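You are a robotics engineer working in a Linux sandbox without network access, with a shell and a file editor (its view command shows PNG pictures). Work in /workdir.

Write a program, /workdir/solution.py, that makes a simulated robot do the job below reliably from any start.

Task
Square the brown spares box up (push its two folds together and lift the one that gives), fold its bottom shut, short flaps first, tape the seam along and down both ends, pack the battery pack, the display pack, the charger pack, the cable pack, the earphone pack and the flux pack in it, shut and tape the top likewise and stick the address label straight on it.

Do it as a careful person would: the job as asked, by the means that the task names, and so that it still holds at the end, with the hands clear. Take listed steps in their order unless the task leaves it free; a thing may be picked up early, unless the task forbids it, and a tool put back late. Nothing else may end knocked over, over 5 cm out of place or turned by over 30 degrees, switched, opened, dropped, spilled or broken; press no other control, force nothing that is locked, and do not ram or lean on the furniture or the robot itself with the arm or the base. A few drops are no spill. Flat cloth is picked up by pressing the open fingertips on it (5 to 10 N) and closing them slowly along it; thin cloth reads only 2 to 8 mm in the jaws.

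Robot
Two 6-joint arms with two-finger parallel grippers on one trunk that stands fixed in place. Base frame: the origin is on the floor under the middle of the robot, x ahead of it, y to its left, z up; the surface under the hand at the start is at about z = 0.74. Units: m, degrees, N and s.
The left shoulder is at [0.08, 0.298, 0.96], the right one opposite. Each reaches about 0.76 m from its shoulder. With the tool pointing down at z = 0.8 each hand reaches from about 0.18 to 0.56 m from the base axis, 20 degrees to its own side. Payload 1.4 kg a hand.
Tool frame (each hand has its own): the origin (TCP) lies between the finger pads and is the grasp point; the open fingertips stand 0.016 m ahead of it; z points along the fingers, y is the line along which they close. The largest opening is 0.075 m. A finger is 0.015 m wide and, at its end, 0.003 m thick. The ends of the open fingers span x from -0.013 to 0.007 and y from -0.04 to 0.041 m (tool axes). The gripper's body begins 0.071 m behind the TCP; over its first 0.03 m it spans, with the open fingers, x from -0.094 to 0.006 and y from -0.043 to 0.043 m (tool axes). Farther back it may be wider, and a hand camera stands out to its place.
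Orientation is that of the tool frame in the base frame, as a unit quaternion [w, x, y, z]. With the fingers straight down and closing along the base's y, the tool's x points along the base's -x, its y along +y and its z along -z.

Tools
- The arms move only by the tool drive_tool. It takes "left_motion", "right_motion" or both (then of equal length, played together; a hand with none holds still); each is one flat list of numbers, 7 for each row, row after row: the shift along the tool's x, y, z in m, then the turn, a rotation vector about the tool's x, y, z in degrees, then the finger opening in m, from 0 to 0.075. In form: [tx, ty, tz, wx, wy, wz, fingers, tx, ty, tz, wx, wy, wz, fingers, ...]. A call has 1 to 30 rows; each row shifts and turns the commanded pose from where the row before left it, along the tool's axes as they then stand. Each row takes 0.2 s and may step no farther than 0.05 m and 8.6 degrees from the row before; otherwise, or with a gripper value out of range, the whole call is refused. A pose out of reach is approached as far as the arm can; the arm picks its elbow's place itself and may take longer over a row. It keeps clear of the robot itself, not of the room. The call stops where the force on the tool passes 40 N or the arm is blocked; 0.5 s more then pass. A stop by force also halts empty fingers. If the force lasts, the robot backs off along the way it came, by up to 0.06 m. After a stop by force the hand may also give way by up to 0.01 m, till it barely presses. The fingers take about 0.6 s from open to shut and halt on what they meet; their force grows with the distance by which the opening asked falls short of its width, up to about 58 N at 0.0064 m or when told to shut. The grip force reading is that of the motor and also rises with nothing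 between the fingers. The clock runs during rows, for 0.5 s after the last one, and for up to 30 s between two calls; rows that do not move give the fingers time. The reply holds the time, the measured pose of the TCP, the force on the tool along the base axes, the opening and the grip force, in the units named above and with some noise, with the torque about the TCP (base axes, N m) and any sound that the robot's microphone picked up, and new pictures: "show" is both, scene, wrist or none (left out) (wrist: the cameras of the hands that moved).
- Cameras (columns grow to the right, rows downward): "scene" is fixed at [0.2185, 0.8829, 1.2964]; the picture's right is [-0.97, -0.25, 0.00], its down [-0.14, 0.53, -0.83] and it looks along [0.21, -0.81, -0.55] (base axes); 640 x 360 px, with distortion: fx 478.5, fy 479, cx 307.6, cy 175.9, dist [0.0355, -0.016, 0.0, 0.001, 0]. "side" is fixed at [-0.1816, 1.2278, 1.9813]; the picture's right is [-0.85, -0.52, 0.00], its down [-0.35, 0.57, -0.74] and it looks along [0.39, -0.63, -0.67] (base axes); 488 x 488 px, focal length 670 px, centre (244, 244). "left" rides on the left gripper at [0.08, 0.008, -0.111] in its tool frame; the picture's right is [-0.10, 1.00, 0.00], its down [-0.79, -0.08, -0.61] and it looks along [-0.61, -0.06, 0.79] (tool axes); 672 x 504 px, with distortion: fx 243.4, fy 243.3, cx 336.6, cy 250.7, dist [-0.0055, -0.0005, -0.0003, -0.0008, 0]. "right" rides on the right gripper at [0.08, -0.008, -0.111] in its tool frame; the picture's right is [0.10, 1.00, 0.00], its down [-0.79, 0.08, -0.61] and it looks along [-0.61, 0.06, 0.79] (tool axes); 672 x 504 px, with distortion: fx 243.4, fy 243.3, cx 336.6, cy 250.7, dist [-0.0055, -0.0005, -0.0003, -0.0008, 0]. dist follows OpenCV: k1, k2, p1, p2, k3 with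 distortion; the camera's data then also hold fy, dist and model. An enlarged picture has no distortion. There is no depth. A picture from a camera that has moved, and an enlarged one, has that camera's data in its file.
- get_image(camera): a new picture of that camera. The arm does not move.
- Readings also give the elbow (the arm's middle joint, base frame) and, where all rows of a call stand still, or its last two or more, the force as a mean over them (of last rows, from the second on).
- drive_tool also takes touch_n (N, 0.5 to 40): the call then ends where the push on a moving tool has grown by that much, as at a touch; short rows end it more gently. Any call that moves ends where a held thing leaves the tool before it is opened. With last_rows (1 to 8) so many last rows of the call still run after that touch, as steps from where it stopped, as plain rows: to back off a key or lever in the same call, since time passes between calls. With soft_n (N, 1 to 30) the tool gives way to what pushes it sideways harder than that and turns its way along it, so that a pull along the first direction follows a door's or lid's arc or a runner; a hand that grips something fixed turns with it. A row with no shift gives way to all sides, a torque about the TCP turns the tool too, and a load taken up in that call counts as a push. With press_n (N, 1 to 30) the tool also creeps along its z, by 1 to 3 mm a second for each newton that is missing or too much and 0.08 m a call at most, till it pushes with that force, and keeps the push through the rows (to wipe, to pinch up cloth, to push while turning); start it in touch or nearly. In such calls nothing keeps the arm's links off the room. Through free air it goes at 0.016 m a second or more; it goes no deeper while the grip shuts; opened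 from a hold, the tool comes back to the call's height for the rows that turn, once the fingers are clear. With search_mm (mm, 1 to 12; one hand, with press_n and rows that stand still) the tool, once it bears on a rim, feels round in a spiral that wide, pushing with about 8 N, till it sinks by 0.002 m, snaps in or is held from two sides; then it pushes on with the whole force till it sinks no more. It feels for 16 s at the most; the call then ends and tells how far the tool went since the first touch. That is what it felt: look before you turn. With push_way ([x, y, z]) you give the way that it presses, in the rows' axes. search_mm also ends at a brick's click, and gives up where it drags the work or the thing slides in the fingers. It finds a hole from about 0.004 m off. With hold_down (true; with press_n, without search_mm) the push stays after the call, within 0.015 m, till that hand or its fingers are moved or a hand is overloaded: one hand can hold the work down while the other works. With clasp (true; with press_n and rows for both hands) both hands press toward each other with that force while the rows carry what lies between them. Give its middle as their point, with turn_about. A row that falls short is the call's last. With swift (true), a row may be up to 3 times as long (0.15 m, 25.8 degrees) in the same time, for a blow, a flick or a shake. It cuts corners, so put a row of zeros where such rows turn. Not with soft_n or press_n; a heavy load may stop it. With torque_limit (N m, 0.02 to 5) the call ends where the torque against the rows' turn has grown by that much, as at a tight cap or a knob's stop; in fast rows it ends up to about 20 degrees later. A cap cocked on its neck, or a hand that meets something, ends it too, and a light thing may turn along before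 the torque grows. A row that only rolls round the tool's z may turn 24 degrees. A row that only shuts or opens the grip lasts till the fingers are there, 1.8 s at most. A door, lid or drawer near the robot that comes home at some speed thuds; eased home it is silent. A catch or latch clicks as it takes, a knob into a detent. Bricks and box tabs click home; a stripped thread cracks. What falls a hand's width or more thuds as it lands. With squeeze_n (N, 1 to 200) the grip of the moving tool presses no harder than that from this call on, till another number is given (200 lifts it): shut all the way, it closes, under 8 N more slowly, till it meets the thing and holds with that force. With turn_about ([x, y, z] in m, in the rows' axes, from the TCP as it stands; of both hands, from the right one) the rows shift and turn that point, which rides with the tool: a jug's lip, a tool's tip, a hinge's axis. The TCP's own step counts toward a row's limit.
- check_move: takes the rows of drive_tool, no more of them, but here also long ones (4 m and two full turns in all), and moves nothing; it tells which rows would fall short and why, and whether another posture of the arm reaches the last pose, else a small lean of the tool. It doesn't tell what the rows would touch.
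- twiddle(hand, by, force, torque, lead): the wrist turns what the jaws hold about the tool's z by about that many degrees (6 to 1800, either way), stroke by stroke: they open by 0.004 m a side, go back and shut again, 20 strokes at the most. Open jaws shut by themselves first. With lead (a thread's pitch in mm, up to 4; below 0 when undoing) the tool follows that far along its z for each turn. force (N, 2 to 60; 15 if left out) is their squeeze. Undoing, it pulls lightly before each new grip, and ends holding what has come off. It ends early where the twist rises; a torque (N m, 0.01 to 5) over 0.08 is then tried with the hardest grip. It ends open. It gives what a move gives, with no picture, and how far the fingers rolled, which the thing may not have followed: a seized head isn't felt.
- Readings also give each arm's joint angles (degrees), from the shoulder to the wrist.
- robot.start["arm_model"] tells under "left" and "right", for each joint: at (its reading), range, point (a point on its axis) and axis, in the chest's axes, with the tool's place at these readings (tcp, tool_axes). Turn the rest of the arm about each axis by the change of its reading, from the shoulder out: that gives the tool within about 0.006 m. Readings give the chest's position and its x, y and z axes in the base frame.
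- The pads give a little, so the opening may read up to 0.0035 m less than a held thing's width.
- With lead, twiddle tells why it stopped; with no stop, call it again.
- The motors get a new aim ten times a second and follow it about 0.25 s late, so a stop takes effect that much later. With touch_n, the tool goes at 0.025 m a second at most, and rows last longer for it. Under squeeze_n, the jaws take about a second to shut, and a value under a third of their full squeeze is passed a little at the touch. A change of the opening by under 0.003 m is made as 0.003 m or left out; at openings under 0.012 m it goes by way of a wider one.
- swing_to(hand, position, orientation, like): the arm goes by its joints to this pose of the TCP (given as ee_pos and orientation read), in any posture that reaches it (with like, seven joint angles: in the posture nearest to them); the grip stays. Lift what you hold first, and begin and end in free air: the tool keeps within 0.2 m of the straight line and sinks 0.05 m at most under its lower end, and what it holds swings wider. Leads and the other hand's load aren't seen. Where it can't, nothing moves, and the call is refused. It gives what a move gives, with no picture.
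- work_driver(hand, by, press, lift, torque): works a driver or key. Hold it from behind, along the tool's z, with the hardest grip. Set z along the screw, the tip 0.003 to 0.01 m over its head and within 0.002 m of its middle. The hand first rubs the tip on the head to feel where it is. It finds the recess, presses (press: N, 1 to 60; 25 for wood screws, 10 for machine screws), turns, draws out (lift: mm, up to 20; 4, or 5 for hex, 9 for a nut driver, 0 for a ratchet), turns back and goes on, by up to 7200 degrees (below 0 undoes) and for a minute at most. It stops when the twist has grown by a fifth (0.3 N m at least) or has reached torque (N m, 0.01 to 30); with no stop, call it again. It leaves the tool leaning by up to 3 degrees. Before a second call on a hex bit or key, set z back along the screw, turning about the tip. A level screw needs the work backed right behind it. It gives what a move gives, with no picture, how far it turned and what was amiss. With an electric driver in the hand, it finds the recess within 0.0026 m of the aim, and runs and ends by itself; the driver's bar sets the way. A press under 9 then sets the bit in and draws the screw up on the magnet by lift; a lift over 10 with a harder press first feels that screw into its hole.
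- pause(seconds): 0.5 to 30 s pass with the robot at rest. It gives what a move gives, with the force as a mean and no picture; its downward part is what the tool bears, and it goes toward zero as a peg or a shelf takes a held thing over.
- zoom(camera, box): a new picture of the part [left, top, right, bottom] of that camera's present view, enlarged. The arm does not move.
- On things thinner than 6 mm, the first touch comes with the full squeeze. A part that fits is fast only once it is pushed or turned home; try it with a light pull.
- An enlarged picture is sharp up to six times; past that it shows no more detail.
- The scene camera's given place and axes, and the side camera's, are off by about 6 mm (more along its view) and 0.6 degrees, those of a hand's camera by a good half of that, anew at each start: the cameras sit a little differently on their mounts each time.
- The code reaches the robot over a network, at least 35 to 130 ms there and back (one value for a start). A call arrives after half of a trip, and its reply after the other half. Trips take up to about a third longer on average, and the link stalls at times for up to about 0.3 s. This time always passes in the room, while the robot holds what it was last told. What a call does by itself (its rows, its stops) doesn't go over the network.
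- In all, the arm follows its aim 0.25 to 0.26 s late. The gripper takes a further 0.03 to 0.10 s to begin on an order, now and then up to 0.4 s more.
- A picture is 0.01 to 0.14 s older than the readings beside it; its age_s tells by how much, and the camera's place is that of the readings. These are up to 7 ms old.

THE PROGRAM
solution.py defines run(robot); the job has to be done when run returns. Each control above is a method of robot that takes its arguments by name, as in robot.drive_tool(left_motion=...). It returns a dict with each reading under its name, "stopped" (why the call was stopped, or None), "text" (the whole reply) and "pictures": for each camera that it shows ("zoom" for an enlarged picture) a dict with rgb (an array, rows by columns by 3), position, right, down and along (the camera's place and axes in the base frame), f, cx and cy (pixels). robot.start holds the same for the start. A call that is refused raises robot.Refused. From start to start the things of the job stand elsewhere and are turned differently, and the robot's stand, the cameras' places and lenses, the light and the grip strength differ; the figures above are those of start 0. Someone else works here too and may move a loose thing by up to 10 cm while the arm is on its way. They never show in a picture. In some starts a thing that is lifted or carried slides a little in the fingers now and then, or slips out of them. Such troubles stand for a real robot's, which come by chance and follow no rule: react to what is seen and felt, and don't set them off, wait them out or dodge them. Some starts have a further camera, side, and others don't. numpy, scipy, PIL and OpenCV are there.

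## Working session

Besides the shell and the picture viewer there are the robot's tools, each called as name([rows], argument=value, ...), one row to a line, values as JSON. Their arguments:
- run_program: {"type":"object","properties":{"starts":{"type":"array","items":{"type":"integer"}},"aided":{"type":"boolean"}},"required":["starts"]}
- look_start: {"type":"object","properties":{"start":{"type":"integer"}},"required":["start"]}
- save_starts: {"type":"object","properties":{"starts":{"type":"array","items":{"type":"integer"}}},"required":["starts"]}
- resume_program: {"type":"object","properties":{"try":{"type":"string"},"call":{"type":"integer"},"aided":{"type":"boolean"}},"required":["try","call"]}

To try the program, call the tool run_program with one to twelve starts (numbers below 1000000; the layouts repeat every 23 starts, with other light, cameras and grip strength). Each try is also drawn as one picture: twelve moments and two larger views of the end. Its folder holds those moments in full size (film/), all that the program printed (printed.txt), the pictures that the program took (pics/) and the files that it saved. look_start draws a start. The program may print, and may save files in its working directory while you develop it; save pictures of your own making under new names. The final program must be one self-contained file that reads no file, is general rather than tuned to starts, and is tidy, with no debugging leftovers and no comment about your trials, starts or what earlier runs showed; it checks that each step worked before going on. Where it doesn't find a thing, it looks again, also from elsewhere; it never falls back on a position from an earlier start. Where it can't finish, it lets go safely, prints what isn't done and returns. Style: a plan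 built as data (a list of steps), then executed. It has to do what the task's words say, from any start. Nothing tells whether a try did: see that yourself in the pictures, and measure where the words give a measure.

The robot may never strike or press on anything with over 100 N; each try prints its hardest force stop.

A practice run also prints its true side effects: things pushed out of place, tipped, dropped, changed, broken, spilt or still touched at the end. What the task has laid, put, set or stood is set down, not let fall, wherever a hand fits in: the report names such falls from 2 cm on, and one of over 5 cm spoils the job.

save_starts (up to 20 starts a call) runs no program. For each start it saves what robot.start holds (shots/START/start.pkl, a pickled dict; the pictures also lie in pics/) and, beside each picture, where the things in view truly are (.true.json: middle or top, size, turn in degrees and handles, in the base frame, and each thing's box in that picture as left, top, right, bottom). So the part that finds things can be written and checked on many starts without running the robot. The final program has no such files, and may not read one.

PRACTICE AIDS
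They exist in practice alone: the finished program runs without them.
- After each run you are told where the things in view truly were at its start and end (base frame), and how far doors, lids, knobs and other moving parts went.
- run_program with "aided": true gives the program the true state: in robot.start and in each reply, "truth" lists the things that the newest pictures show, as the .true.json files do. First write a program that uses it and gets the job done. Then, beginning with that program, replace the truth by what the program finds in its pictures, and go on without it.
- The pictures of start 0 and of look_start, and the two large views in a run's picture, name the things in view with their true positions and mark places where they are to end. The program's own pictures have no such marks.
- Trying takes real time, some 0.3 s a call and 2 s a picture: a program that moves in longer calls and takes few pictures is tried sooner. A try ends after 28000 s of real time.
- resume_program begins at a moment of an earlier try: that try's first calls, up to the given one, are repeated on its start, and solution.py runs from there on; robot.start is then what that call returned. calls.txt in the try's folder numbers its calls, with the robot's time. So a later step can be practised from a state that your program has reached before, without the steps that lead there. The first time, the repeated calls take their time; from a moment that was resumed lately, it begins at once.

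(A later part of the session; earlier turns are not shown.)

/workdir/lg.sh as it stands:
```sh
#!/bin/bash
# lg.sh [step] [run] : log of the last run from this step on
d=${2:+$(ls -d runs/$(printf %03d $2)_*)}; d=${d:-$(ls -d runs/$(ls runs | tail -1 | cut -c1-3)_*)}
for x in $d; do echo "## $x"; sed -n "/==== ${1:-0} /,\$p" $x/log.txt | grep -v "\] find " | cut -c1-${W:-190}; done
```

```bash
cd /workdir; cat prog/f_flaps.py prog/g_gun.py prog/h_tape.py
```

```text
# ---------------------------------------------------------------- folding the flaps

def rim(job, height=0.0):
    """The middle of the box's upper end, and the ways along and across it."""
    u = heading(job.box[2])
    return level(job.box, job.middle + HALF + height), u, cross(Z, u)


def site(job, x, y, yaw):
    """The pose nearest to this one at which the box stands well on the table and clear of what is behind."""
    behind = GRID[job.fixed & (job.depth > 0.2) & (np.abs(GRID[..., 1] - y) < 0.12), 0].min(initial=1)
    half = (LENGTH * abs(cos(yaw)) + WIDTH * abs(sin(yaw))) / 2
    return vec(min(max(x, job.edge + max(half - 0.01, 0.115)), behind - half - 0.015), y, yaw)


def shove(job, x, y, yaw):
    """Slides the standing box between two fingertips till it is at about this pose."""
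    target = site(job, x, y, yaw)
    for _ in range(4):
        pose = job.box[:3]
        change = target - pose
        if norm(change[:2]) < 0.018 and abs(change[2]) < 5:
            return
        height = job.middle + 0.008
        take_between(job, level(pose, height), pose[2], 5)
        stages = [clasp(job, level(pose + k * change, height), pose[2] + k * change[2], 0, 5)
                  for k in np.linspace(0, 1, int(norm(change[:2]) / 0.01 + abs(change[2]) / 4) + 3)]
        job.body.play({arm: [stage[arm] for stage in stages + stages[-1:]] for arm in job.arms})
        rep('shoved'); peek()
        let_go(job, level(target, height), target[2])
        job.box[:3] = target
        locate_box(job)
    raise Trouble('the box does not go to its place')


def fold_short_flaps(job):
    """Bends both short flaps well past level, since they spring back, and draws the fingers out."""
    body = job.body
    middle, u, v = rim(job, -CARD)

    def fingers(angle, radius, force=0.0, gap=0.0):
        goals, tilt = {}, np.interp(angle, (90, 150), (18, 12))
        for arm in job.arms:
            out = -arm.side * u
            place = middle + (LENGTH / 2 + gap - radius * sin(angle)) * out + radius * cos(angle) * Z + 0.003 * v
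            goals[arm] = Goal(place, arm.lean(place, 0.25 * v - cos(tilt) * Z - sin(tilt) * out, sin(10) * out - cos(10) * v, 4), 0,
                              -force * (cos(angle) * out + sin(angle) * Z))
        return goals

    def sweep(stages):
        stages = [fingers(*stage) for stage in stages]
        body.play({arm: [stage[arm] for stage in stages] for arm in job.arms})

    def bent():
        return [atan(LENGTH / 2 + (arm.at() - middle) @ u * arm.side, arm.at()[2] - middle[2]) for arm in job.arms]

    job.hover(fingers(0, 0.1, gap=0.03))
    body.move(fingers(0, 0.055, gap=0.02), 0.02)
    peek('before')
    for angles in np.split(np.linspace(7.5, 142.5, 18), 3):
        sweep((angle, np.interp(angle, (0, 60, 150), (0.055, 0.052, 0.044)), np.interp(angle, (0, 30), (2, 7))) for angle in angles)
        rep(bent()); peek()
        if min(bent()) < angles[-1] - 35:
            raise Trouble('a short flap is jammed')
    for force in (8.5, 10, 12):
        if min(bent()) < 144:
            sweep([(142.5, 0.045, force)] * 2)
            log('more', bent())
    body.pause(10)
    rep(bent()); peek()
    reached = min(bent())
    sweep([(145, 0.048, 3), (137, 0.053, 1), (130, 0.058)])
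    sweep([(120, 0.064), (110, 0.068), (100, 0.068), (85, 0.068), (60, 0.06), (30, 0.06)])
    body.move(fingers(0, 0.1, gap=0.03))
    job.rise(*job.arms)
    job.flaps[[1, 3]] = 90
    locate_box(job)
    if reached < 130:
        raise Trouble('a short flap does not stay down')


def fold_long_flap(job, out, pusher, push, slope, backer, back):
    """Bends one long flap down to level while the other hand backs the opposite wall."""
    body, radius = job.body, 0.055
    middle, u, _ = rim(job, 0.001)
    back = back._replace(place=middle - (WIDTH / 2 + 0.002) * out - 0.012 * Z)
    angles = np.arange(-30, 120)
    gaps = 0.002 + (FLAP - radius) * np.tan(np.radians(np.maximum(slope - angles, 0)))
    angle, more, drift, aside, brace = -6, 1.5, 0, np.zeros(2), np.zeros(3)
    for _ in range(40):
        aim = min(angle + 12, 93)
        along, normal = cos(aim) * Z - sin(aim) * out, cos(aim) * out + sin(aim) * Z
        force = aside @ (along, u) - (more + np.interp(aim, (0, 10, 50), (0, 2, 6))) * normal
        place = middle + (WIDTH / 2 + drift) * out + radius * along + np.interp(aim, angles, gaps) * normal
        body.play({pusher: [push._replace(place=place, force=force)], backer: [back._replace(force=brace - 0.85 * (force @ out) * out)]})
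        miss = back.place - backer.at(back.point)
        drift, brace = np.clip(-miss @ out, -0.02, 0.02), np.clip(brace + 0.4 * backer.force_for(miss, back.point), -3, 3)
        reach = pusher.at(push.point) - middle - (WIDTH / 2 + drift) * out
        last, angle = angle, np.interp(atan(-reach @ out, reach[2]), angles - atan(gaps, radius), angles)
        short = np.hypot(radius, np.interp(angle, angles, gaps)) - np.hypot(reach @ out, reach[2])
        needed = pusher.force_for(short * (cos(angle) * Z - sin(angle) * out) - (reach @ u) * u, push.point)
        aside = np.clip(aside + 0.6 * needed @ np.column_stack([along, u]), (-4, -3), (4, 3))
        more = np.clip(more + 0.12 * (8 - (angle - last)), -3, 8)
        log('flap', round(angle), round(short * 1000), round(drift * 1000), more, aside.round(1), brace.round(1))
        if angle > 80 and angle - last < 1.5:
            break
    body.pause(3)
    peek()
    push = push._replace(place=pusher.at(push.point))
    body.move({pusher: push, backer: shifted(back, -0.02 * out)}, rows=2)
    body.move({pusher: raised(push, 0.075)}, 0.015)
    if angle < 80:
        raise Trouble('a long flap does not go down')


def fold_long_flaps(job):
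    body, left, right = job.body, job.left, job.right
    middle, u, v = rim(job, 0.001)
    slant, pair = frame(sin(35) * u - cos(35) * Z, -u), vec(-0.01, 0, 0.016)
    near = Goal(middle - 0.095 * v + 0.055 * Z, frame(0.36 * v - Z, -v), 0.06, None, pair)
    far = Goal(middle + 0.095 * v + 0.055 * Z, slant, 0, None, TIP + 0.003 * np.sign(-slant[:, 1] @ v) * Y)
    behind = far._replace(place=middle + 0.09 * v - 0.012 * Z, axes=rotation(-30 * u) @ slant)
    before = near._replace(place=middle - 0.087 * v - 0.012 * Z, axes=frame(0.9 * v - Z, -v))
    job.hover({left: shifted(behind, 0.02 * v), right: shifted(near, -0.01 * v)})
    body.move({left: behind, right: near}, 0.02)
    fold_long_flap(job, -v, right, near, 18, left, behind)
    body.move({left: far, right: shifted(before, 0.072 * Z - 0.018 * v)})
    body.move({right: before}, 0.02)
    fold_long_flap(job, v, left, far, 10, right, before)
    job.rise(left, right)
    job.flaps[[0, 2]] = 50
    locate_box(job)


# ---------------------------------------------------------------- handling the tape gun

HANDLE, ROLLER, GUN_WEIGHT = vec(-0.05, -0.019, 0.02), vec(0.1415, -0.0505, 0.029), 4.2
Grip = namedtuple('Grip', 'way tilt slide depth', defaults=(0, 0, 0))
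Grip.__doc__ = 'How the handle lies in the hand; way is 1 with the camera over the roll, -1 with it over the butt.'
TURNING, TAPING = Grip(-1, 0, -0.01, 0.005), Grip(1, 8)


def in_hand(grip):
    """The gun's axes and origin in the tool's frame."""
    axes = frame(sin(grip.tilt) * X - cos(grip.tilt) * Z, grip.way * X).T
    return axes, -axes @ (HANDLE + vec(grip.slide, 0, grip.depth))


def gun_goal(grip, place, axes, point):
    """The goal that brings a point of the gun to a place, with the gun turned to these axes."""
    own, origin = in_hand(grip)
    return Goal(place, axes @ own.T, None, None, origin + own @ point)


def gun_lying(grip, pose):
    axes = rotation(pose[2] * Z)
    return gun_goal(grip, level(pose, TABLE) + axes @ HANDLE, axes, HANDLE)


def holds_gun(job):
    return 0.016 < job.right.width < 0.028


def bear(job, grip):
    """Allows for the gun's weight and size in the right hand, or for none."""
    job.grip, job.right.load, job.right.bulk = grip, None, HULL
    if grip:
        axes, origin = in_hand(grip)
        job.right.load, job.right.bulk = (GUN_WEIGHT, origin + axes @ vec(0.035, 0, 0.029)), np.vstack([HULL, origin + np.concatenate(GUN_OUTLINE) @ axes.T])


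def check_grip(job):
    """Measures from the hub of the roll how the gun lies in the hand now."""
    view, (place, axes) = job.picture(job.right), job.right.chain(job.right.angles)[2:]

    def hub(tilt, slide, depth, aside):
        own, origin = in_hand(Grip(1, tilt, slide, depth))
        return [place + (origin + (GUN_SHAPE[1] + aside * Y) @ own.T) @ axes.T]

    fit = align([view], hub, (*job.grip[1:], 0), (10, 0.01, 0.002, 0.002), scarlet, (60, 40, 22, 14, 8, 5, 3, 3))
    log('grip', fit[:4], job.right.width)
    if not holds_gun(job) or fit.share < 0.5:
        raise Trouble('the tape gun has slipped')
    bear(job, Grip(1, *fit.values[:3]))


def locate_gun(job):
    job.gun = job.sight(job.right, GUN_SHAPE, scarlet, job.gun, range(-180, 180, 8), GRID[..., 0] > 0)
    log('gun', job.gun, DEV['T']['red tape gun']['centre'], DEV['T']['red tape gun']['yaw'])
    return job.gun


def take_gun(job, grip):
    body, arm = job.body, job.right
    for _ in range(4):
        goal = gun_lying(grip, locate_gun(job))._replace(opening=0.05)
        if job.hover({arm: goal}) and body.move({arm: raised(goal, 0.07)}):
            fit = align([job.picture(arm)], lambda *pose: placed(GUN_SHAPE, *pose), job.gun, (0.01, 0.01, 2), scarlet)
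            log('close', fit[:4])
            if fit.share > 0.45 and norm((fit.values - job.gun)[:2]) < 0.012:
                goal = gun_lying(grip, fit.values)._replace(opening=0.05)
                if body.move({arm: raised(goal, 0.035)}) and body.move({arm: goal}, 0.01) and body.grip(arm, 0, squeeze_n=200) and holds_gun(job):
                    rep('grip', arm)
                    bear(job, grip)
                    body.move({arm: raised(goal, 0.11)._replace(opening=0)}, 0.02)
                    rep('lifted', arm)
                    if holds_gun(job):
                        return
        bear(job, None)
        body.grip(arm, 0.05)
        job.rise(arm)
    raise Trouble('the tape gun does not stay in the hand')


def lay_gun(job, pose):
    body, arm, goal = job.body, job.right, gun_lying(job.grip, pose)
    job.hover({arm: goal})
    body.move({arm: raised(goal, 0.1)})
    body.move({arm: raised(goal, 0.035)}, 0.02)
    body.move({arm: raised(goal, 0.002)}, 0.008)
    bear(job, None)
    body.move({arm: raised(goal, -0.001)}, rows=3)
    rep('down', arm)
    body.grip(arm, 0.05)
    body.move({arm: raised(goal, 0.08)}, 0.02)
    job.gun = pose
    job.rise(arm)


def gun_berth(job):
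    """A pose for the gun, clear of the box's places, in which the hand can take it either way round."""
    boxes = [solid for pose in (CROSSWISE, FOR_TAPE, for_packing(job)) for solid in placed(tube(90, [0] * 8), *site(job, *pose))]
    room = distance_to(footprint(boxes, 0.012) | (job.fixed & (job.depth > 0)))
    outline = np.concatenate([patch(-0.15, -0.04, -0.048, 0.012), patch(0, 0.148, -0.055, -0.015), disc(0.039, 0.0075, 0.048, 0, 0)[:24]])
    places, choices = GRID[25:130:2, 35:160:2].reshape(-1, 3), []
    for yaw in [*range(-130, -25, 10), *range(40, 135, 10)]:
        gap = sample(room, cells(places[:, None] + outline @ rotation(-yaw * Z))).min(1)
        support = sample(job.depth.astype(np.float32), cells(places[:, None] + 0.03 * heading(yaw)))[:, 0]
        cost = np.linalg.norm(places - level(job.gun, 0), axis=1) + abs(yaw) / 1000 - 20 * np.minimum(gap, 0.035) - 20 * np.minimum(support, 0.07)
        choices += [(cost[k], *places[k, :2], yaw) for k in np.flatnonzero((gap > 0.008) & (support > 0.045))]
    for _, *pose in sorted(choices):
        goals = [raised(gun_lying(grip, vec(*pose)), height) for grip in (TAPING, TURNING) for height in (0, 0.11)]
        if all(reachable(job.right, goal, 7) and job.right.hull(job.right.solve(goal))[:, 1].min() > job.wall + 0.035 for goal in goals):
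            return vec(*pose)
    raise Trouble('there is no room to turn the tape gun')


def turn_gun(job):
    """Lays the gun so that the hand can take it the way round that taping needs."""
    job.home, job.berth = locate_gun(job), gun_berth(job)
    log('berth', job.berth)
    take_gun(job, TURNING)
    lay_gun(job, job.berth)


def return_gun(job):
    for _ in range(3):
        take_gun(job, TURNING)
        lay_gun(job, job.home)
        miss = locate_gun(job) - job.home
        if norm(miss[:2]) < 0.025 and abs(wrap(miss[2])) < 15:
            return
    raise Trouble('the tape gun is not back in its place')


# ---------------------------------------------------------------- taping

END, ROLLER_RADIUS, LEG = LENGTH / 2 + CARD, 0.012, 0.062


def press_down(job, goal, stages):
    """Presses the left hand on the box by stages of (height, force, opening), without letting it wander."""
    trim = np.zeros(3)
    for height, force, opening in stages:
        pressing = raised(goal, height)._replace(opening=opening, force=trim - force * Z)
        job.body.play({job.left: [pressing] * 2})
        trim = trim + 0.6 * job.left.force_for((goal.place - job.left.at()) * FLAT)
        rep('press', job.left)
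    return pressing


def hold_seam(job):
    """Shuts both long flaps with the left hand's two fingers."""
    middle, u, _ = rim(job, 0.003)
    goal = Goal(middle - 0.02 * u, frame(u - Z, -u), 0.07)
    job.hover({job.left: goal})
    job.body.move({job.left: raised(goal, 0.04)}, 0.012)
    peek('low')
    return press_down(job, goal, [(0.03, 2, 0.07), (0.02, 7, 0.06), (0.01, 12, 0.05), (0, 16, 0.044), (0, 22, 0.044)])


def hold_beside(job):
    """Moves the left hand off the seam and holds the box down beside it."""
    (middle, u, v), body, left = rim(job, 0.003), job.body, job.left
    goal, here = Goal(middle - 0.01 * u + 0.058 * v, frame(0.45 * u - Z - 0.55 * v, -u), 0), left.goal()
    body.move({left: here}, rows=2)
    body.move({left: raised(here, 0.015)})
    body.move({left: raised(goal, 0.015)})
    body.move({left: raised(goal, 0.002)}, rows=2)
    return press_down(job, goal, [(0, force, 0) for force in (3, 9, 18)])


class Roller:
    """Leads the gun's roller round the box, with a set force against it and learnt forces along and across the seam.

    A place is (along, up) from the middle of the seam. The side is 0 on the first end wall, 90 on top, 180 on the last.
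    """

    def __init__(self, job):
        self.job, self.hold = job, None
        self.middle, self.u, self.v = rim(job, 0.003)
        self.effort, self.bias, self.ripped = np.zeros(2), np.zeros(3), False

    def goal(self, along, up, lean):
        x, y = sin(lean) * self.u - cos(lean) * Z, sin(lean) * Z + cos(lean) * self.u
        return gun_goal(self.job.grip, self.middle + along * self.u + up * Z, np.column_stack([x, y, cross(x, y)]), ROLLER)

    def at(self):
        return (self.job.right.at(self.goal(0, 0, 0).point) - self.middle) @ np.column_stack([self.u, Z])

    def glide(self, path, lean, pull):
        """Takes the roller round an edge without touching it, against the pull of the tape alone."""
        force = pull @ np.array([self.u, Z]) + self.bias
        self.job.body.play({self.job.right: [self.goal(*place, lean)._replace(force=force) for place in path]})
        log('glide', (self.at() * 1000).round(), (np.array(path[-1]) * 1000).round(), 'rip' * self.job.body.heard('rip'))

    def land(self, along, up, side, lean):
        """Presses the tape on at one place."""
        for force in (2, 4, 6):
            self.step(along, up, side, lean, force, gain=0.3)

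    def step(self, along, up, side, lean, force, free=False, gain=0.6):
        job, goal = self.job, self.goal(along, up, lean)
        normal, ways = cos(side) * self.u + sin(side) * Z, np.array([cos(side) * Z - sin(side) * self.u, self.v])
        if not free:
            goal = shifted(goal, normal * np.clip((job.right.at(goal.point) - goal.place) @ normal, -0.012, 0.012))
        job.body.play({job.right: [goal._replace(force=self.effort @ ways - force * normal)], job.left: [self.hold]})
        miss = ways @ (goal.place - job.right.at(goal.point))
        log(f'side {side} lean {lean:.0f} at', (self.at() * 1000).round(), 'miss', (miss * 1000).round(), 'N', force, self.effort.round(1), 'rip' * job.body.heard('rip'))
        self.effort = np.clip(self.effort + gain * ways @ job.right.force_for(miss @ ways, goal.point), -5, 5)
        self.ripped |= job.body.heard('rip')
        if not holds_gun(job):
            raise Trouble('the tape gun has slipped')


def lay_first_leg(job, roller):
    """Sticks the tape's end on the first end wall and rolls up it. Tells where the roller runs on that wall."""
    wall = END + ROLLER_RADIUS
    job.body.move({job.right: roller.goal(wall + 0.02, -LEG, 0)}, 0.015)
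    check_grip(job); gunrep(roller)
    for gap in (0.016, 0.012, 0.008, 0.004):
        roller.step(wall + gap, -LEG, 0, 0, 0, free=True)
    roller.bias = roller.effort[0] * Z + roller.effort[1] * roller.v
    roller.land(wall - 0.006, -LEG, 0, 0)
    for up in np.arange(0.005 - LEG, -0.009, 0.005):
        roller.step(wall, up, 0, 0, 5.5)
    check_grip(job); gunrep(roller)
    if not roller.ripped:
        raise Trouble('the tape does not stick')
    return roller.at()[0]


def lay_seam(job, roller, wall):
    """Rolls round the first edge and along the seam. Tells how high the roller runs at its end."""
    roller.glide([(wall, -0.01), (wall, -0.002), (wall, 0.006), (wall, 0.014), (wall - 0.002, 0.02)], 0, vec(0, 0.4))
    roller.glide([(wall - 0.008, 0.022), (wall - 0.015, 0.021), (wall - 0.021, 0.019), (wall - 0.024, 0.016)], 0, vec(-0.4, 0))
    roller.effort[0] = 0.4
    roller.land(wall - 0.026, ROLLER_RADIUS, 90, 0)
    for k, along in enumerate(np.arange(wall - 0.034, 0.035, -0.008)):
        roller.step(along, ROLLER_RADIUS, 90, k / 2, 5.5)
    gunrep(roller)
    roller.hold = hold_beside(job)
    for k, along in enumerate(np.arange(0.028, -0.1, -0.01)):
        if k % 6 == 0:
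            check_grip(job); gunrep(roller)
        roller.step(along, ROLLER_RADIUS, 90, np.interp(along, (-0.092, 0.03), (61, 5)), 5.5)
    return roller.at()[1]


def lay_last_leg(job, roller, wall, top):
    """Goes round the last edge and down the wall, and tips the blade into the tape.

    The tape is pressed on high up, before the blade passes the edge, since loose tape would be cut there.
    """
    roller.step(wall + 0.028, top, 90, 61, 5)
    roller.bias = roller.effort[1] * roller.v
    roller.glide([(wall + inset, top + 0.002) for inset in (0.022, 0.014, 0.006, -0.002, -0.006)], 61, vec(-0.6, 0))
    roller.glide([(wall - gap, top - drop) for gap, drop in ((0.007, 0.005), (0.007, 0.012), (0.005, 0.018), (0.002, 0.023))], 61, vec(0, -0.4))
    roller.effort[0] = 0.4
    roller.land(wall, top - 0.026, 180, 61)
    gunrep(roller); zoom(roller.middle - 0.1 * roller.u, 0.1)
    for k, drop in enumerate(np.linspace(0.032, LEG + ROLLER_RADIUS, 8)):
        roller.step(wall, top - drop, 180, np.interp(k, (3, 7), (61, 55)), 5)
    check_grip(job); gunrep(roller)
    for lean in np.arange(50, 24, -4):
        roller.step(wall, top - LEG - ROLLER_RADIUS, 180, lean, 5)
        if job.body.heard('snap'):
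            return lean
    raise Trouble('the tape is not cut')


def tape(job):
    body, left, right, roller = job.body, job.left, job.right, Roller(job)
    job.park(left)
    take_gun(job, TAPING)
    check_grip(job)
    job.rise(right)
    body.swing({right: right.solve(roller.goal(0.18, 0.06, 0))}, job.floor - 0.01)
    body.move({right: roller.goal(0.18, 0, 0)})
    roller.hold = hold_seam(job)
    wall = lay_first_leg(job, roller)
    top = lay_seam(job, roller, wall)
    lean = lay_last_leg(job, roller, wall - 2 * (END + ROLLER_RADIUS), top)
    along, up = roller.at()
    body.move({right: roller.goal(along - 0.022, up, lean)}, rows=3)
    body.move({right: roller.goal(along - 0.022, 0.04, lean)})
    gunrep(roller); zoom(roller.middle - 0.1 * roller.u, 0.1)
    body.move({left: left.goal()}, rows=2)
    body.move({left: raised(left.goal(), 0.04)})
    job.park(left)
    job.flaps[:4], job.floor = 90, job.middle + HALF + 0.025
    lay_gun(job, job.berth)
    locate_box(job)
```

```bash
cd /workdir; cat prog/i_pack.py prog/z_plan.py prog/dev.py; echo ------; cat tmp/x.py; echo -----; cat tmp/q.py; cat tmp/p.py
```

```text
# ---------------------------------------------------------------- turning the box over and packing it

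LYING = TABLE + CARD + WIDTH / 2


def tip_over(job, pivot, heights, middle):
    """Lifts the box between two fingertips through these heights, so that it swings round them, and sets it down."""
    yaw = job.box[2]
    take_between(job, pivot, yaw, 3.5)
    for height in heights:
        job.body.move(clasp(job, level(pivot, height), yaw, 0, 3.5), 0.008, 3)
        peek('tip')
    job.body.move(clasp(job, level(middle, heights[-1]), yaw, 0, 3.5), 0.012)
    job.body.move(clasp(job, middle, yaw, 0, 3.5), 0.008)
    let_go(job, middle, yaw)
    peek()


def turn_over(job):
    """Turns the box by two quarter turns, its taped end first toward the robot and then down."""
    stilts, lying, upright = (STILTS, job.flaps), (None, job.flaps), (UPRIGHT, np.roll(job.flaps, 4))
    for _ in range(5):
        if job.middle == STILTS:
            shove(job, *CROSSWISE)
            job.floor, v = 1.0, heading(job.box[2] + 90)
            tip_over(job, level(job.box, STILTS - 0.009) + 0.035 * v, (0.89, 0.925), level(job.box, LYING + 0.032))
            job.box[:2], job.middle = job.box[:2] - 0.009 * v[:2], None
            locate_box(job, stilts)
        else:
            job.floor, v = 0.93, heading(job.box[2] + 90)
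            pivot = level(job.box, LYING - 0.017) + 0.035 * v
            tip_over(job, pivot, (0.82, 0.835, 0.848, 0.856), level(pivot, UPRIGHT + 0.034))
            job.box, (job.middle, job.flaps) = vec(*(pivot - 0.017 * v)[:2], job.box[2], 180 - job.box[3]), upright
            locate_box(job, lying)
        if job.middle == UPRIGHT:
            return
    raise Trouble('the box does not turn over')


def for_packing(job):
    """A pose of the box with its length toward the left shoulder, at which that hand reaches into both its rows."""
    x, shoulder = site(job, 0.4, 0, -36)[0], job.left.shoulder
    y = shoulder[1] - np.sqrt(max(0.468 ** 2 - (x - shoulder[0]) ** 2, 0.22 ** 2))
    return x, y, min(atan(y - shoulder[1], x - shoulder[0]) + 8, -32)


def set_for_packing(job):
    shove(job, *for_packing(job))
    job.park(job.right)


def fetch(job, name):
    """Takes a pack in the left hand, so that it will hang level in the box. A far one is first brought nearer."""
    zone = footprint(job.box_outline(), 0.02)
    for attempt in range(9):
        grasp = find_grasp(job.left, name, locate_pack(job, name))
        log('fetch', name, job.packs[name], grasp)
        if grasp is None or attempt % 3 == 2:
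            drag(job, name, drag_way(job, name, zone))
        elif pick_up(job, name, *grasp):
            place = None if abs(grasp[1] - PACK_TILT) <= 6 else free_place(job, name, zone, *grasp)
            if place is None:
                return
            set_down(job, name, place, *grasp)
    raise Trouble(f'the {name} pack does not stay in the hand')


def lower_in(job, name, along, row, base):
    """Takes the held pack down between the flaps, moves it against the wall of its row and lets it go.

    False if it slipped out on the way there.
    """
    body, arm, pack = job.body, job.left, PACKS[name]
    out, low = 0.069 - pack.length / 2 + grasp_offset(name), TABLE + CARD + base + pack.height - PACK_DEPTH
    near = np.clip(0.8, low + 0.006, low + 0.028)

    def goal(across, z):
        middle, u, v = rim(job)
        place = level(middle, z) + along * u + across * row * v
        return Goal(place, arm.lean(place, 0.16 * row * v - Z + 3 * max(along, 0) * u, row * v, 4))

    for _ in range(3):
        job.hover({arm: goal(0.025, 0.96)})
        body.reach(arm, goal(0.025, 0.95))
        if not holds(arm, name):
            return False
        way = [(0.03, 0.915), (out - 0.008, 0.885), (out - 0.008, 0.845), (out - 0.008, near + 0.012)]
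        if all(body.reach(arm, goal(*stage), 0.015) < 0.014 for stage in way):
            rep('near', arm)
            body.move({arm: goal(out + 0.003, near)}, rows=3)
            body.move({arm: goal(out + 0.001, low - 0.002)}, 0.008)
            rep('low', arm)
            body.grip(arm, pack.width + 0.007, squeeze_n=200)
            body.move({arm: goal(out - 0.005, 0.88)}, 0.02)
            body.move({arm: goal(0.03, 0.96)})
            return True
        rep('BLOCKED', arm)
        job.rise(arm)
        locate_box(job)
        job.park(job.right)
    raise Trouble(f'the {name} pack does not go into the box')


def put_in(job, name, along, row, base):
    """Packs one pack: along the box from its middle, in the far (1) or near (-1) row, on something this high."""
    job.floor = CLEAR
    for _ in range(3):
        fetch(job, name)
        if lower_in(job, name, along, row, base):
            del job.packs[name]
            locate_box(job)
            job.park(job.right)
            packrep(job)
            return
    raise Trouble(f'the {name} pack is not in the box')


PLAN = [
    ('find the box', calibrate),
    ('find the other things', survey),
    ('move the packs out of the way', make_room),
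    ('square the box up', square_up),
    ('stand it bottom up', stand_up),
    ('fold the short bottom flaps', fold_short_flaps),
    ('lay the tape gun ready', turn_gun),
    ('turn the box for taping', shove, *FOR_TAPE),
    ('fold the long bottom flaps', fold_long_flaps),
    ('tape the bottom', tape),
    ('turn the box over', turn_over),
    ('stand it for packing', set_for_packing),
    ('pack the battery pack', put_in, 'battery', 0.063, 1, 0.004),
    ('pack the display pack', put_in, 'display', -0.004, 1, 0),
    ('pack the charger pack', put_in, 'charger', -0.004, -1, 0),
    ('pack the cable pack', put_in, 'cable', -0.004, 1, 0.024),
    ('pack the earphone pack', put_in, 'earphone', 0.063, -1, 0.004),
    ('pack the flux pack', put_in, 'flux', -0.004, -1, 0.036),
    ('turn the box for its short flaps', shove, *CROSSWISE),
    ('fold the short top flaps', fold_short_flaps),
    ('turn the box for taping', shove, *FOR_TAPE),
    ('fold the long top flaps', fold_long_flaps),
    ('tape the top', tape),
]


def run(robot):
    job = Job(robot)
    for name, step, *arguments in PLAN:
        step(job, *arguments)


# ======== development only
import pickle, json, base64, zlib, traceback, time
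np.set_printoptions(suppress=True, precision=4, linewidth=220)
DEV = dict(n=0, T={}, job=None)
def fmt(a):
    if isinstance(a, (float, np.floating)): return f'{a:.4g}'
    if isinstance(a, (tuple, list)): return '(' + ' '.join(map(fmt, a)) + ')'
    if isinstance(a, np.ndarray): return '[' + ' '.join(fmt(x) for x in a) + ']'
    return str(a)
def log(*a):
    with open('log.txt', 'a') as f: f.write(f"[{DEV['n']}] " + ' '.join(map(fmt, a)) + '\n')
def note(r):
    for t in r.get('truth') or []: DEV['T'][t['name'].replace('brown spares ', '')] = dict(t, n=DEV['n'])
def state(fresh=4):
    T = {k: v for k, v in DEV['T'].items() if v['n'] > DEV['n'] - fresh}; t = T.get('box', {})
    N = {k.replace('back', 'kack'): v['now'] for k, v in T.items() if 'now' in v}
    th = [v if 'kack' not in k else round(180 - v, 1) for k, v in N.items() if 'wall' in k]
    c = ''
    if t and t['tilt'] > 80:
        o = [vec(*T[k]['centre']) for k in ('box left wall', 'box back wall', 'box right wall') if k in T]; f = vec(*t['centre']); v = cross(Z, heading(t['yaw']))
        if o and th: s = np.sign((o[0] - f) @ v); c = f + 0.077 * v * s + 0.075 * cos(th[0]) * heading(t['yaw'])
    return f"T: c={fmt(c)} front={t.get('centre')} yaw={t.get('yaw')} tilt={t.get('tilt')} th={th[:1]} " + ' '.join(f"{''.join(w[0] for w in k.split()[1:3]).upper()}={v:.0f}" for k, v in sorted(N.items()) if 'flap' in k and abs(v) > 2)
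def peek(tag='', cams=('scene', 'side')):
    if not DEV['T']: return
    b = DEV['job'].body
    for c in cams:
        if c in DEV['cams']: b.call('get_image', camera=c)
    log(tag, state(len(cams)))
def rep(tag, *arms):
    for a in arms or DEV['job'].arms:
        log(tag, a.name[0], 'tip', a.at().round(3), 'e', ((a.at() - a.goal().place) * 1000).round(), 'F', DEV['job'].body.reply[a.name + '_force'], 'g', a.width)
def zoom(p, half=0.15, cam='scene'):
    P = DEV['cams'].get(cam)
    if P is None: return
    hh, w = (360, 640) if cam == 'scene' else (488, 488)
    d = np.array(p) - P['position']; z = d @ P['along']; u = P['cx'] + P['f'] * (d @ P['right']) / z; v = P['cy'] + P['f'] * (d @ P['down']) / z
    a = min(max(P['f'] * half / z, w / 12), w / 2 - 1); b = a * hh / w; u = np.clip(u, a, w - a); v = np.clip(v, b, hh - b)
    DEV['job'].body.call('zoom', camera=cam, box=[int(u - a), int(v - b), int(u + a), int(v + b)])
_call = Body.call
def call(self, control, **a):
    DEV['n'] += 1; r = _call(self, control, **a); note(r)
    if control != 'zoom':
        ex = [l for l in r['text'].split('\n') if not l.startswith(('left', 'right', 'chest', 'clock', 'taken', 'stops so far', 'heard: rip'))]
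        if ex: log('TEXT', ex)
    for c, P in (r.get('pictures') or {}).items():
        P = dict(P, cam=a.get('camera', c), zoom=control == 'zoom', n=DEV['n'], truth=r.get('truth'), arms={m.name: {k: v for k, v in m.__dict__.items()} for m in self.arms})
        P['jpg'] = cv2.imencode('.png', P.pop('rgb'), [cv2.IMWRITE_PNG_COMPRESSION, 1])[1]
        with open('shots.pkl', 'ab') as f: pickle.dump(P, f)
    return r
Body.call = call
_play = Body.play
def play(self, paths):
    for arm, path in paths.items():
        m = [arm.margin(g) for g in path]
        if min(m) < -0.5: log('REACH', arm.name, traceback.extract_stack()[-3].name, traceback.extract_stack()[-2].name, int(np.argmin(m)), len(m), round(min(m)), arm.solve(path[int(np.argmin(m))]).round())
    return _play(self, paths)
Body.play = play
def plain(x):
    if isinstance(x, Arm): return ('ARM', x.name)
    if isinstance(x, tuple) and hasattr(x, '_fields'): return ('NT', type(x).__name__, [plain(y) for y in x])
    if isinstance(x, dict): return {k: plain(v) for k, v in x.items()}
    if isinstance(x, list): return [plain(v) for v in x]
    if hasattr(x, '__dict__') and type(x).__name__ in globals(): return ('OBJ', type(x).__name__, plain(x.__dict__))
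    return x
def rich(x, job):
    if isinstance(x, tuple) and x and isinstance(x[0], str):
        if x[0] == 'ARM': return getattr(job, x[1])
        if x[0] == 'NT': return globals()[x[1]](*[rich(y, job) for y in x[2]])
        if x[0] == 'OBJ': o = object.__new__(globals()[x[1]]); o.__dict__.update(rich(x[2], job)); return o
    if isinstance(x, dict): return {k: rich(v, job) for k, v in x.items()}
    if isinstance(x, list): return [rich(v, job) for v in x]
    return x
def checkpoint(job, k):
    S = dict(k=k, n=DEV['n'], T=DEV['T'], cams=DEV['cams'], arms=[a.__dict__ for a in job.arms], reply={k: v for k, v in job.body.reply.items() if k not in ('pictures', 'truth', 'arm_model')},
             job=plain({k: v for k, v in job.__dict__.items() if k not in ('body', 'left', 'right', 'arms', 'stock', 'survey')}))
    with open('state.txt', 'a') as f: f.write(f"{k} {DEV['n']} {base64.b64encode(zlib.compress(pickle.dumps(S))).decode()}\n")
_Job = Job.__init__
def init(job, robot):
    S = RESUME and pickle.loads(zlib.decompress(base64.b64decode(RESUME)))
    if S: robot.start.update(S['reply'])
    _Job(job, robot); DEV['job'] = job; DEV['first'] = 0
    if S:
        for a, d in zip(job.arms, S['arms']): a.__dict__.update(d)
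        job.__dict__.update(rich(S['job'], job)); DEV.update(n=S['n'], T=S['T'], cams=S['cams'], first=S['k'])
    else:
        DEV['cams'] = {c: {k: v for k, v in P.items() if k != 'rgb'} for c, P in robot.start['pictures'].items() if c in ('scene', 'side')}; note(robot.start)
Job.__init__ = init
def watched(k, name, step):
    def go(job, *a):
        if k < DEV['first'] or k >= LAST: return
        checkpoint(job, k); log(f'==== {k} {name}  clock', job.body.reply['clock']); t = time.process_time()
        try: out = step(job, *a)
        except Trouble as e: log('TROUBLE', e); peek(); raise
        except Exception as e: log(traceback.format_exc()[-700:]); raise Trouble('CRASH ' + repr(e))
        log('done', state(), 'cpu', time.process_time() - t)
        if k + 1 == min(LAST, len(PLAN)): checkpoint(job, k + 1)
        return out
    return go
PLAN[:] = [(s[0], watched(k, s[0], s[1]), *s[2:]) for k, s in enumerate(PLAN)]
_run = run
def run(robot):
    try: _run(robot)
    except Trouble as e: print('TROUBLE', e)
def gunrep(r):
    if not DEV['T']: return
    job = DEV['job']; job.body.call('get_image', camera='side' if 'side' in DEV['cams'] else 'scene'); t = DEV['T']['red tape gun']
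    if t['n'] < DEV['n']: job.body.call('get_image', camera='right'); t = DEV['T']['red tape gun']
    A, o = in_hand(job.grip); B = np.column_stack([r.u, r.v, Z]); bx = DEV['T']['box']
    w = heading(bx['yaw'] + 90); shift = level(vec(*bx['centre']) + 0.077 * w * np.sign((r.middle - bx['centre']) @ w) - r.middle, 0)
    e = [((vec(*p) - shift - job.right.at(o + A @ q)) @ B * 1000).round() for p, q in ((t['centre'], vec(0, 0, 0.029)), (t['handles'][0], vec(-0.094, -0.018, 0.029)))]
    log('GUN', 'centre', e[0], 'handle', e[1], 'roller~', (e[0] + 1.5 * (e[0] - e[1])).round(), 'box shift', (shift @ B * 1000).round()[:2], bx['yaw'], bx['tilt'], DEV['n'] - bx['n'])
def packrep(job):
    if not DEV['T']: return
    m, u, v = rim(job); job.look({job.left: patch(-0.05, 0.05, -0.05, 0.05, 0) + level(m, 0.77)}, floor=1.0)
    for name in PACKS:
        t = DEV['T'].get(name + ' pack')
        if t and name not in job.packs: log('  IN', name, ((vec(*t['centre']) - level(m, 0.744)) @ np.column_stack([u, v, Z]) * 1000).round(), 'yaw', wrap(t['yaw'] - job.box[2], 180), 'tilt', t['tilt'], 'age', DEV['n'] - t['n'])
------
def lab(tag):
    b=DEV['job'].body; p=DEV['job'].right.at(); zoom(p+0.04*X,0.1); b.call('get_image',camera='right'); t=DEV['T']['address label']; log(tag,t['centre'],t['yaw'],t['tilt'],t['size'],DEV['n']-t['n']); rep(tag,DEV['job'].right)
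def exp(job):
    body,arm=job.body,job.right
    job.label=job.sight(arm,LABEL_SHAPE,white,job.label,range(-180,0,10),job.table&(GRID[...,1]<job.wall+0.26)); log(job.label)
    psi,th,side=20,25,-1
    d=heading(job.label[2]+90); l=cross(Z,d); a=heading(job.label[2]+90-psi)
    g=Goal(level(job.label,0.8157)-0.042*d+0.015*l,frame(cos(th)*a-sin(th)*Z,side*cross(Z,a)),0.04); z=g.axes[:,2]
    pre=shifted(g,-0.04*z)
    job.rise(arm); body.swing({arm:arm.solve(raised(pre,0.1))},0.93); body.reach(arm,pre,0.02); lab('pre')
    body.reach(arm,g); lab('at')
    body.grip(arm,0,squeeze_n=200); g=g._replace(opening=0); lab('shut')
    body.move({arm:shifted(g,-0.02*d+0.02*Z)},0.008); lab('pull1')
    body.move({arm:shifted(g,-0.04*d+0.07*Z)},0.01); lab('pull2')
    body.move({arm:shifted(g,-0.04*d+0.14*Z+0.05*l)},0.02); lab('up')
    body.grip(arm,0.04); body.pause(2); lab('open')
PLAN[9]=('exp',exp)
-----
exec(open('/workdir/tmp/off.py').read())
import types
J=pickle.load(open('tmp/jobs.pkl','rb'))
HP=np.array([(0.105,0.018,-0.108),(0.105,-0.018,-0.138),(0.105,0.018,-0.138),(0.105,-0.018,-0.108)]+[(x,y,z) for x in(-0.094,0.007) for y in(-0.043,0.043) for z in(-0.06,-0.087)]+[(-0.049,y,-0.035) for y in(-0.036,0.036)])
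def clear(job,goal):
    arm=job.right; q,m=arm.inverse(goal.place,goal.axes,goal.point); P,_,p,R=arm.chain(q); H=p+HP@R.T
    L=np.concatenate([np.linspace(P[2],P[3],6),np.linspace(P[3],P[4],3),np.linspace(P[4],p+R@vec(-0.044,0,-0.1),3)])
    def dbox(pts,lo,hi): return np.linalg.norm(np.maximum(np.maximum(lo-pts,pts-hi),0),axis=1).min()
    lo,hi=vec(-1,-0.435,0.7),vec(0.165,0.435,0.865)
    plat=min(dbox(L,lo,hi)-0.04,dbox(H,lo,hi)); wall=min(H[:,1].min(),L[:,1].min()-0.04)-job.wall
    return m,plat*1000,wall*1000,(min(H[:,2].min(),L[:,2].min()-0.04)-0.795)*1000
for psi,th,side in [(p,t,s) for p in(0,20,40,60,80) for t in(25,40) for s in(1,-1)]:
    R=[]
    for s,j in sorted(J.items()):
        job=types.SimpleNamespace(**j); job.right=Arm('right',-1); d=heading(job.label[2]+90); l=cross(Z,d); a=heading(job.label[2]+90-psi)
        g=Goal(level(job.label,0.8157)-0.042*d+(0.02 if psi<50 else 0.025)*l,frame(cos(th)*a-sin(th)*Z,side*cross(Z,a)))
        R.append(np.min([clear(job,shifted(g,b)) for b in(0*Z,-0.035*a,-0.04*d+0.06*Z)],0))
    R=np.array(R); ok=(R[:,0]>3)&(R[:,1:]>5).all(1); S=np.array(sorted(J))
    print(psi,th,side,'ik',S[R[:,0]<=3],'plat',S[R[:,1]<=5],'wall',S[R[:,2]<=5],'low',R[:,3].min().round(),'ok',ok.sum())
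#!/usr/bin/env python3
"""p.py RUN[:START] cols width [a:b | index | cam | n=a-b]"""
exec(open('/workdir/tmp/off.py').read())
r=sys.argv[1].split(':'); R=raw(int(r[0]),r[1] if len(r)>1 else None); S=R
for s in sys.argv[4:]:
    if s.startswith('n='): a,b=s[2:].split('-'); S=[P for P in S if int(a)<=P['n']<=int(b)]
    elif ':' in s: S=S[slice(*[int(x) if x else None for x in s.split(':')])]
    elif s[0].isdigit(): S=[P for P in S if P['n'] in map(int,s.split(','))]
    elif s=='zoom': S=[P for P in S if P['zoom']]
    else: S=[P for P in S if P['cam'] in s.split(',')]
print(len(R),len(S)); tile([rgb(P) for P in S],int(sys.argv[2]),int(sys.argv[3]),[f"{P['n']} {P['cam']}" for P in S])
```

```bash
cd /workdir; ./lg.sh 9 78 | cut -c1-200; python3 tmp/p.py 78 3 448 right n=377-400
```

```text
## runs/078_start22
[367] ==== 9 exp  clock 543.5
[371] [0.5877 -0.4965 -89.96]
[377] pre (0.595 -0.497 0.815) -90 0 (0.076 0.114 0) 0
[377] pre r tip [0.509 -0.47 0.831] e [-3 -0 -4] F (2.7 -0.7 -3.3) g 0.0397
[382] at (0.595 -0.497 0.815) -90 0 (0.076 0.114 0) 0
[382] at r tip [0.546 -0.48 0.815] e [-0 2 -0] F (-3.3 0.7 1.7) g 0.0397
[385] shut (0.598 -0.498 0.824) -90 0 (0.076 0.114 0) 0
[385] shut r tip [0.549 -0.48 0.824] e [3 3 9] F (-4.4 3.3 3.6) g 0
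[388] pull1 (0.574 -0.495 0.829) -90 11 (0.076 0.114 0) 0
[388] pull1 r tip [0.525 -0.478 0.835] e [-0 4 -1] F (2.6 0.7 -2.9) g 0
[391] pull2 (0.546 -0.496 0.857) -92 37 (0.076 0.114 0) 0
[391] pull2 r tip [0.507 -0.479 0.885] e [1 2 -0] F (3.1 -0.3 -2.2) g 0
[394] up (0.545 -0.452 0.931) -93 37 (0.076 0.114 0) 0
[394] up r tip [0.507 -0.431 0.961] e [1 0 5] F (0 -1.7 -1.5) g 0
[398] open (0.535 -0.446 0.907) -98 42 (0.076 0.114 0) 0
[398] open r tip [0.504 -0.432 0.957] e [-2 -0 1] F (-0.7 -0.4 -2.4) g 0.0402
[398] done T: c=[0.4606 -0.02675 0.864] front=[0.418, -0.091, 0.864] yaw=-31.0 tilt=90 th=[87.4] FB=51 KB=52 LB=94 RB=93 cpu 0.5758
16 7
```

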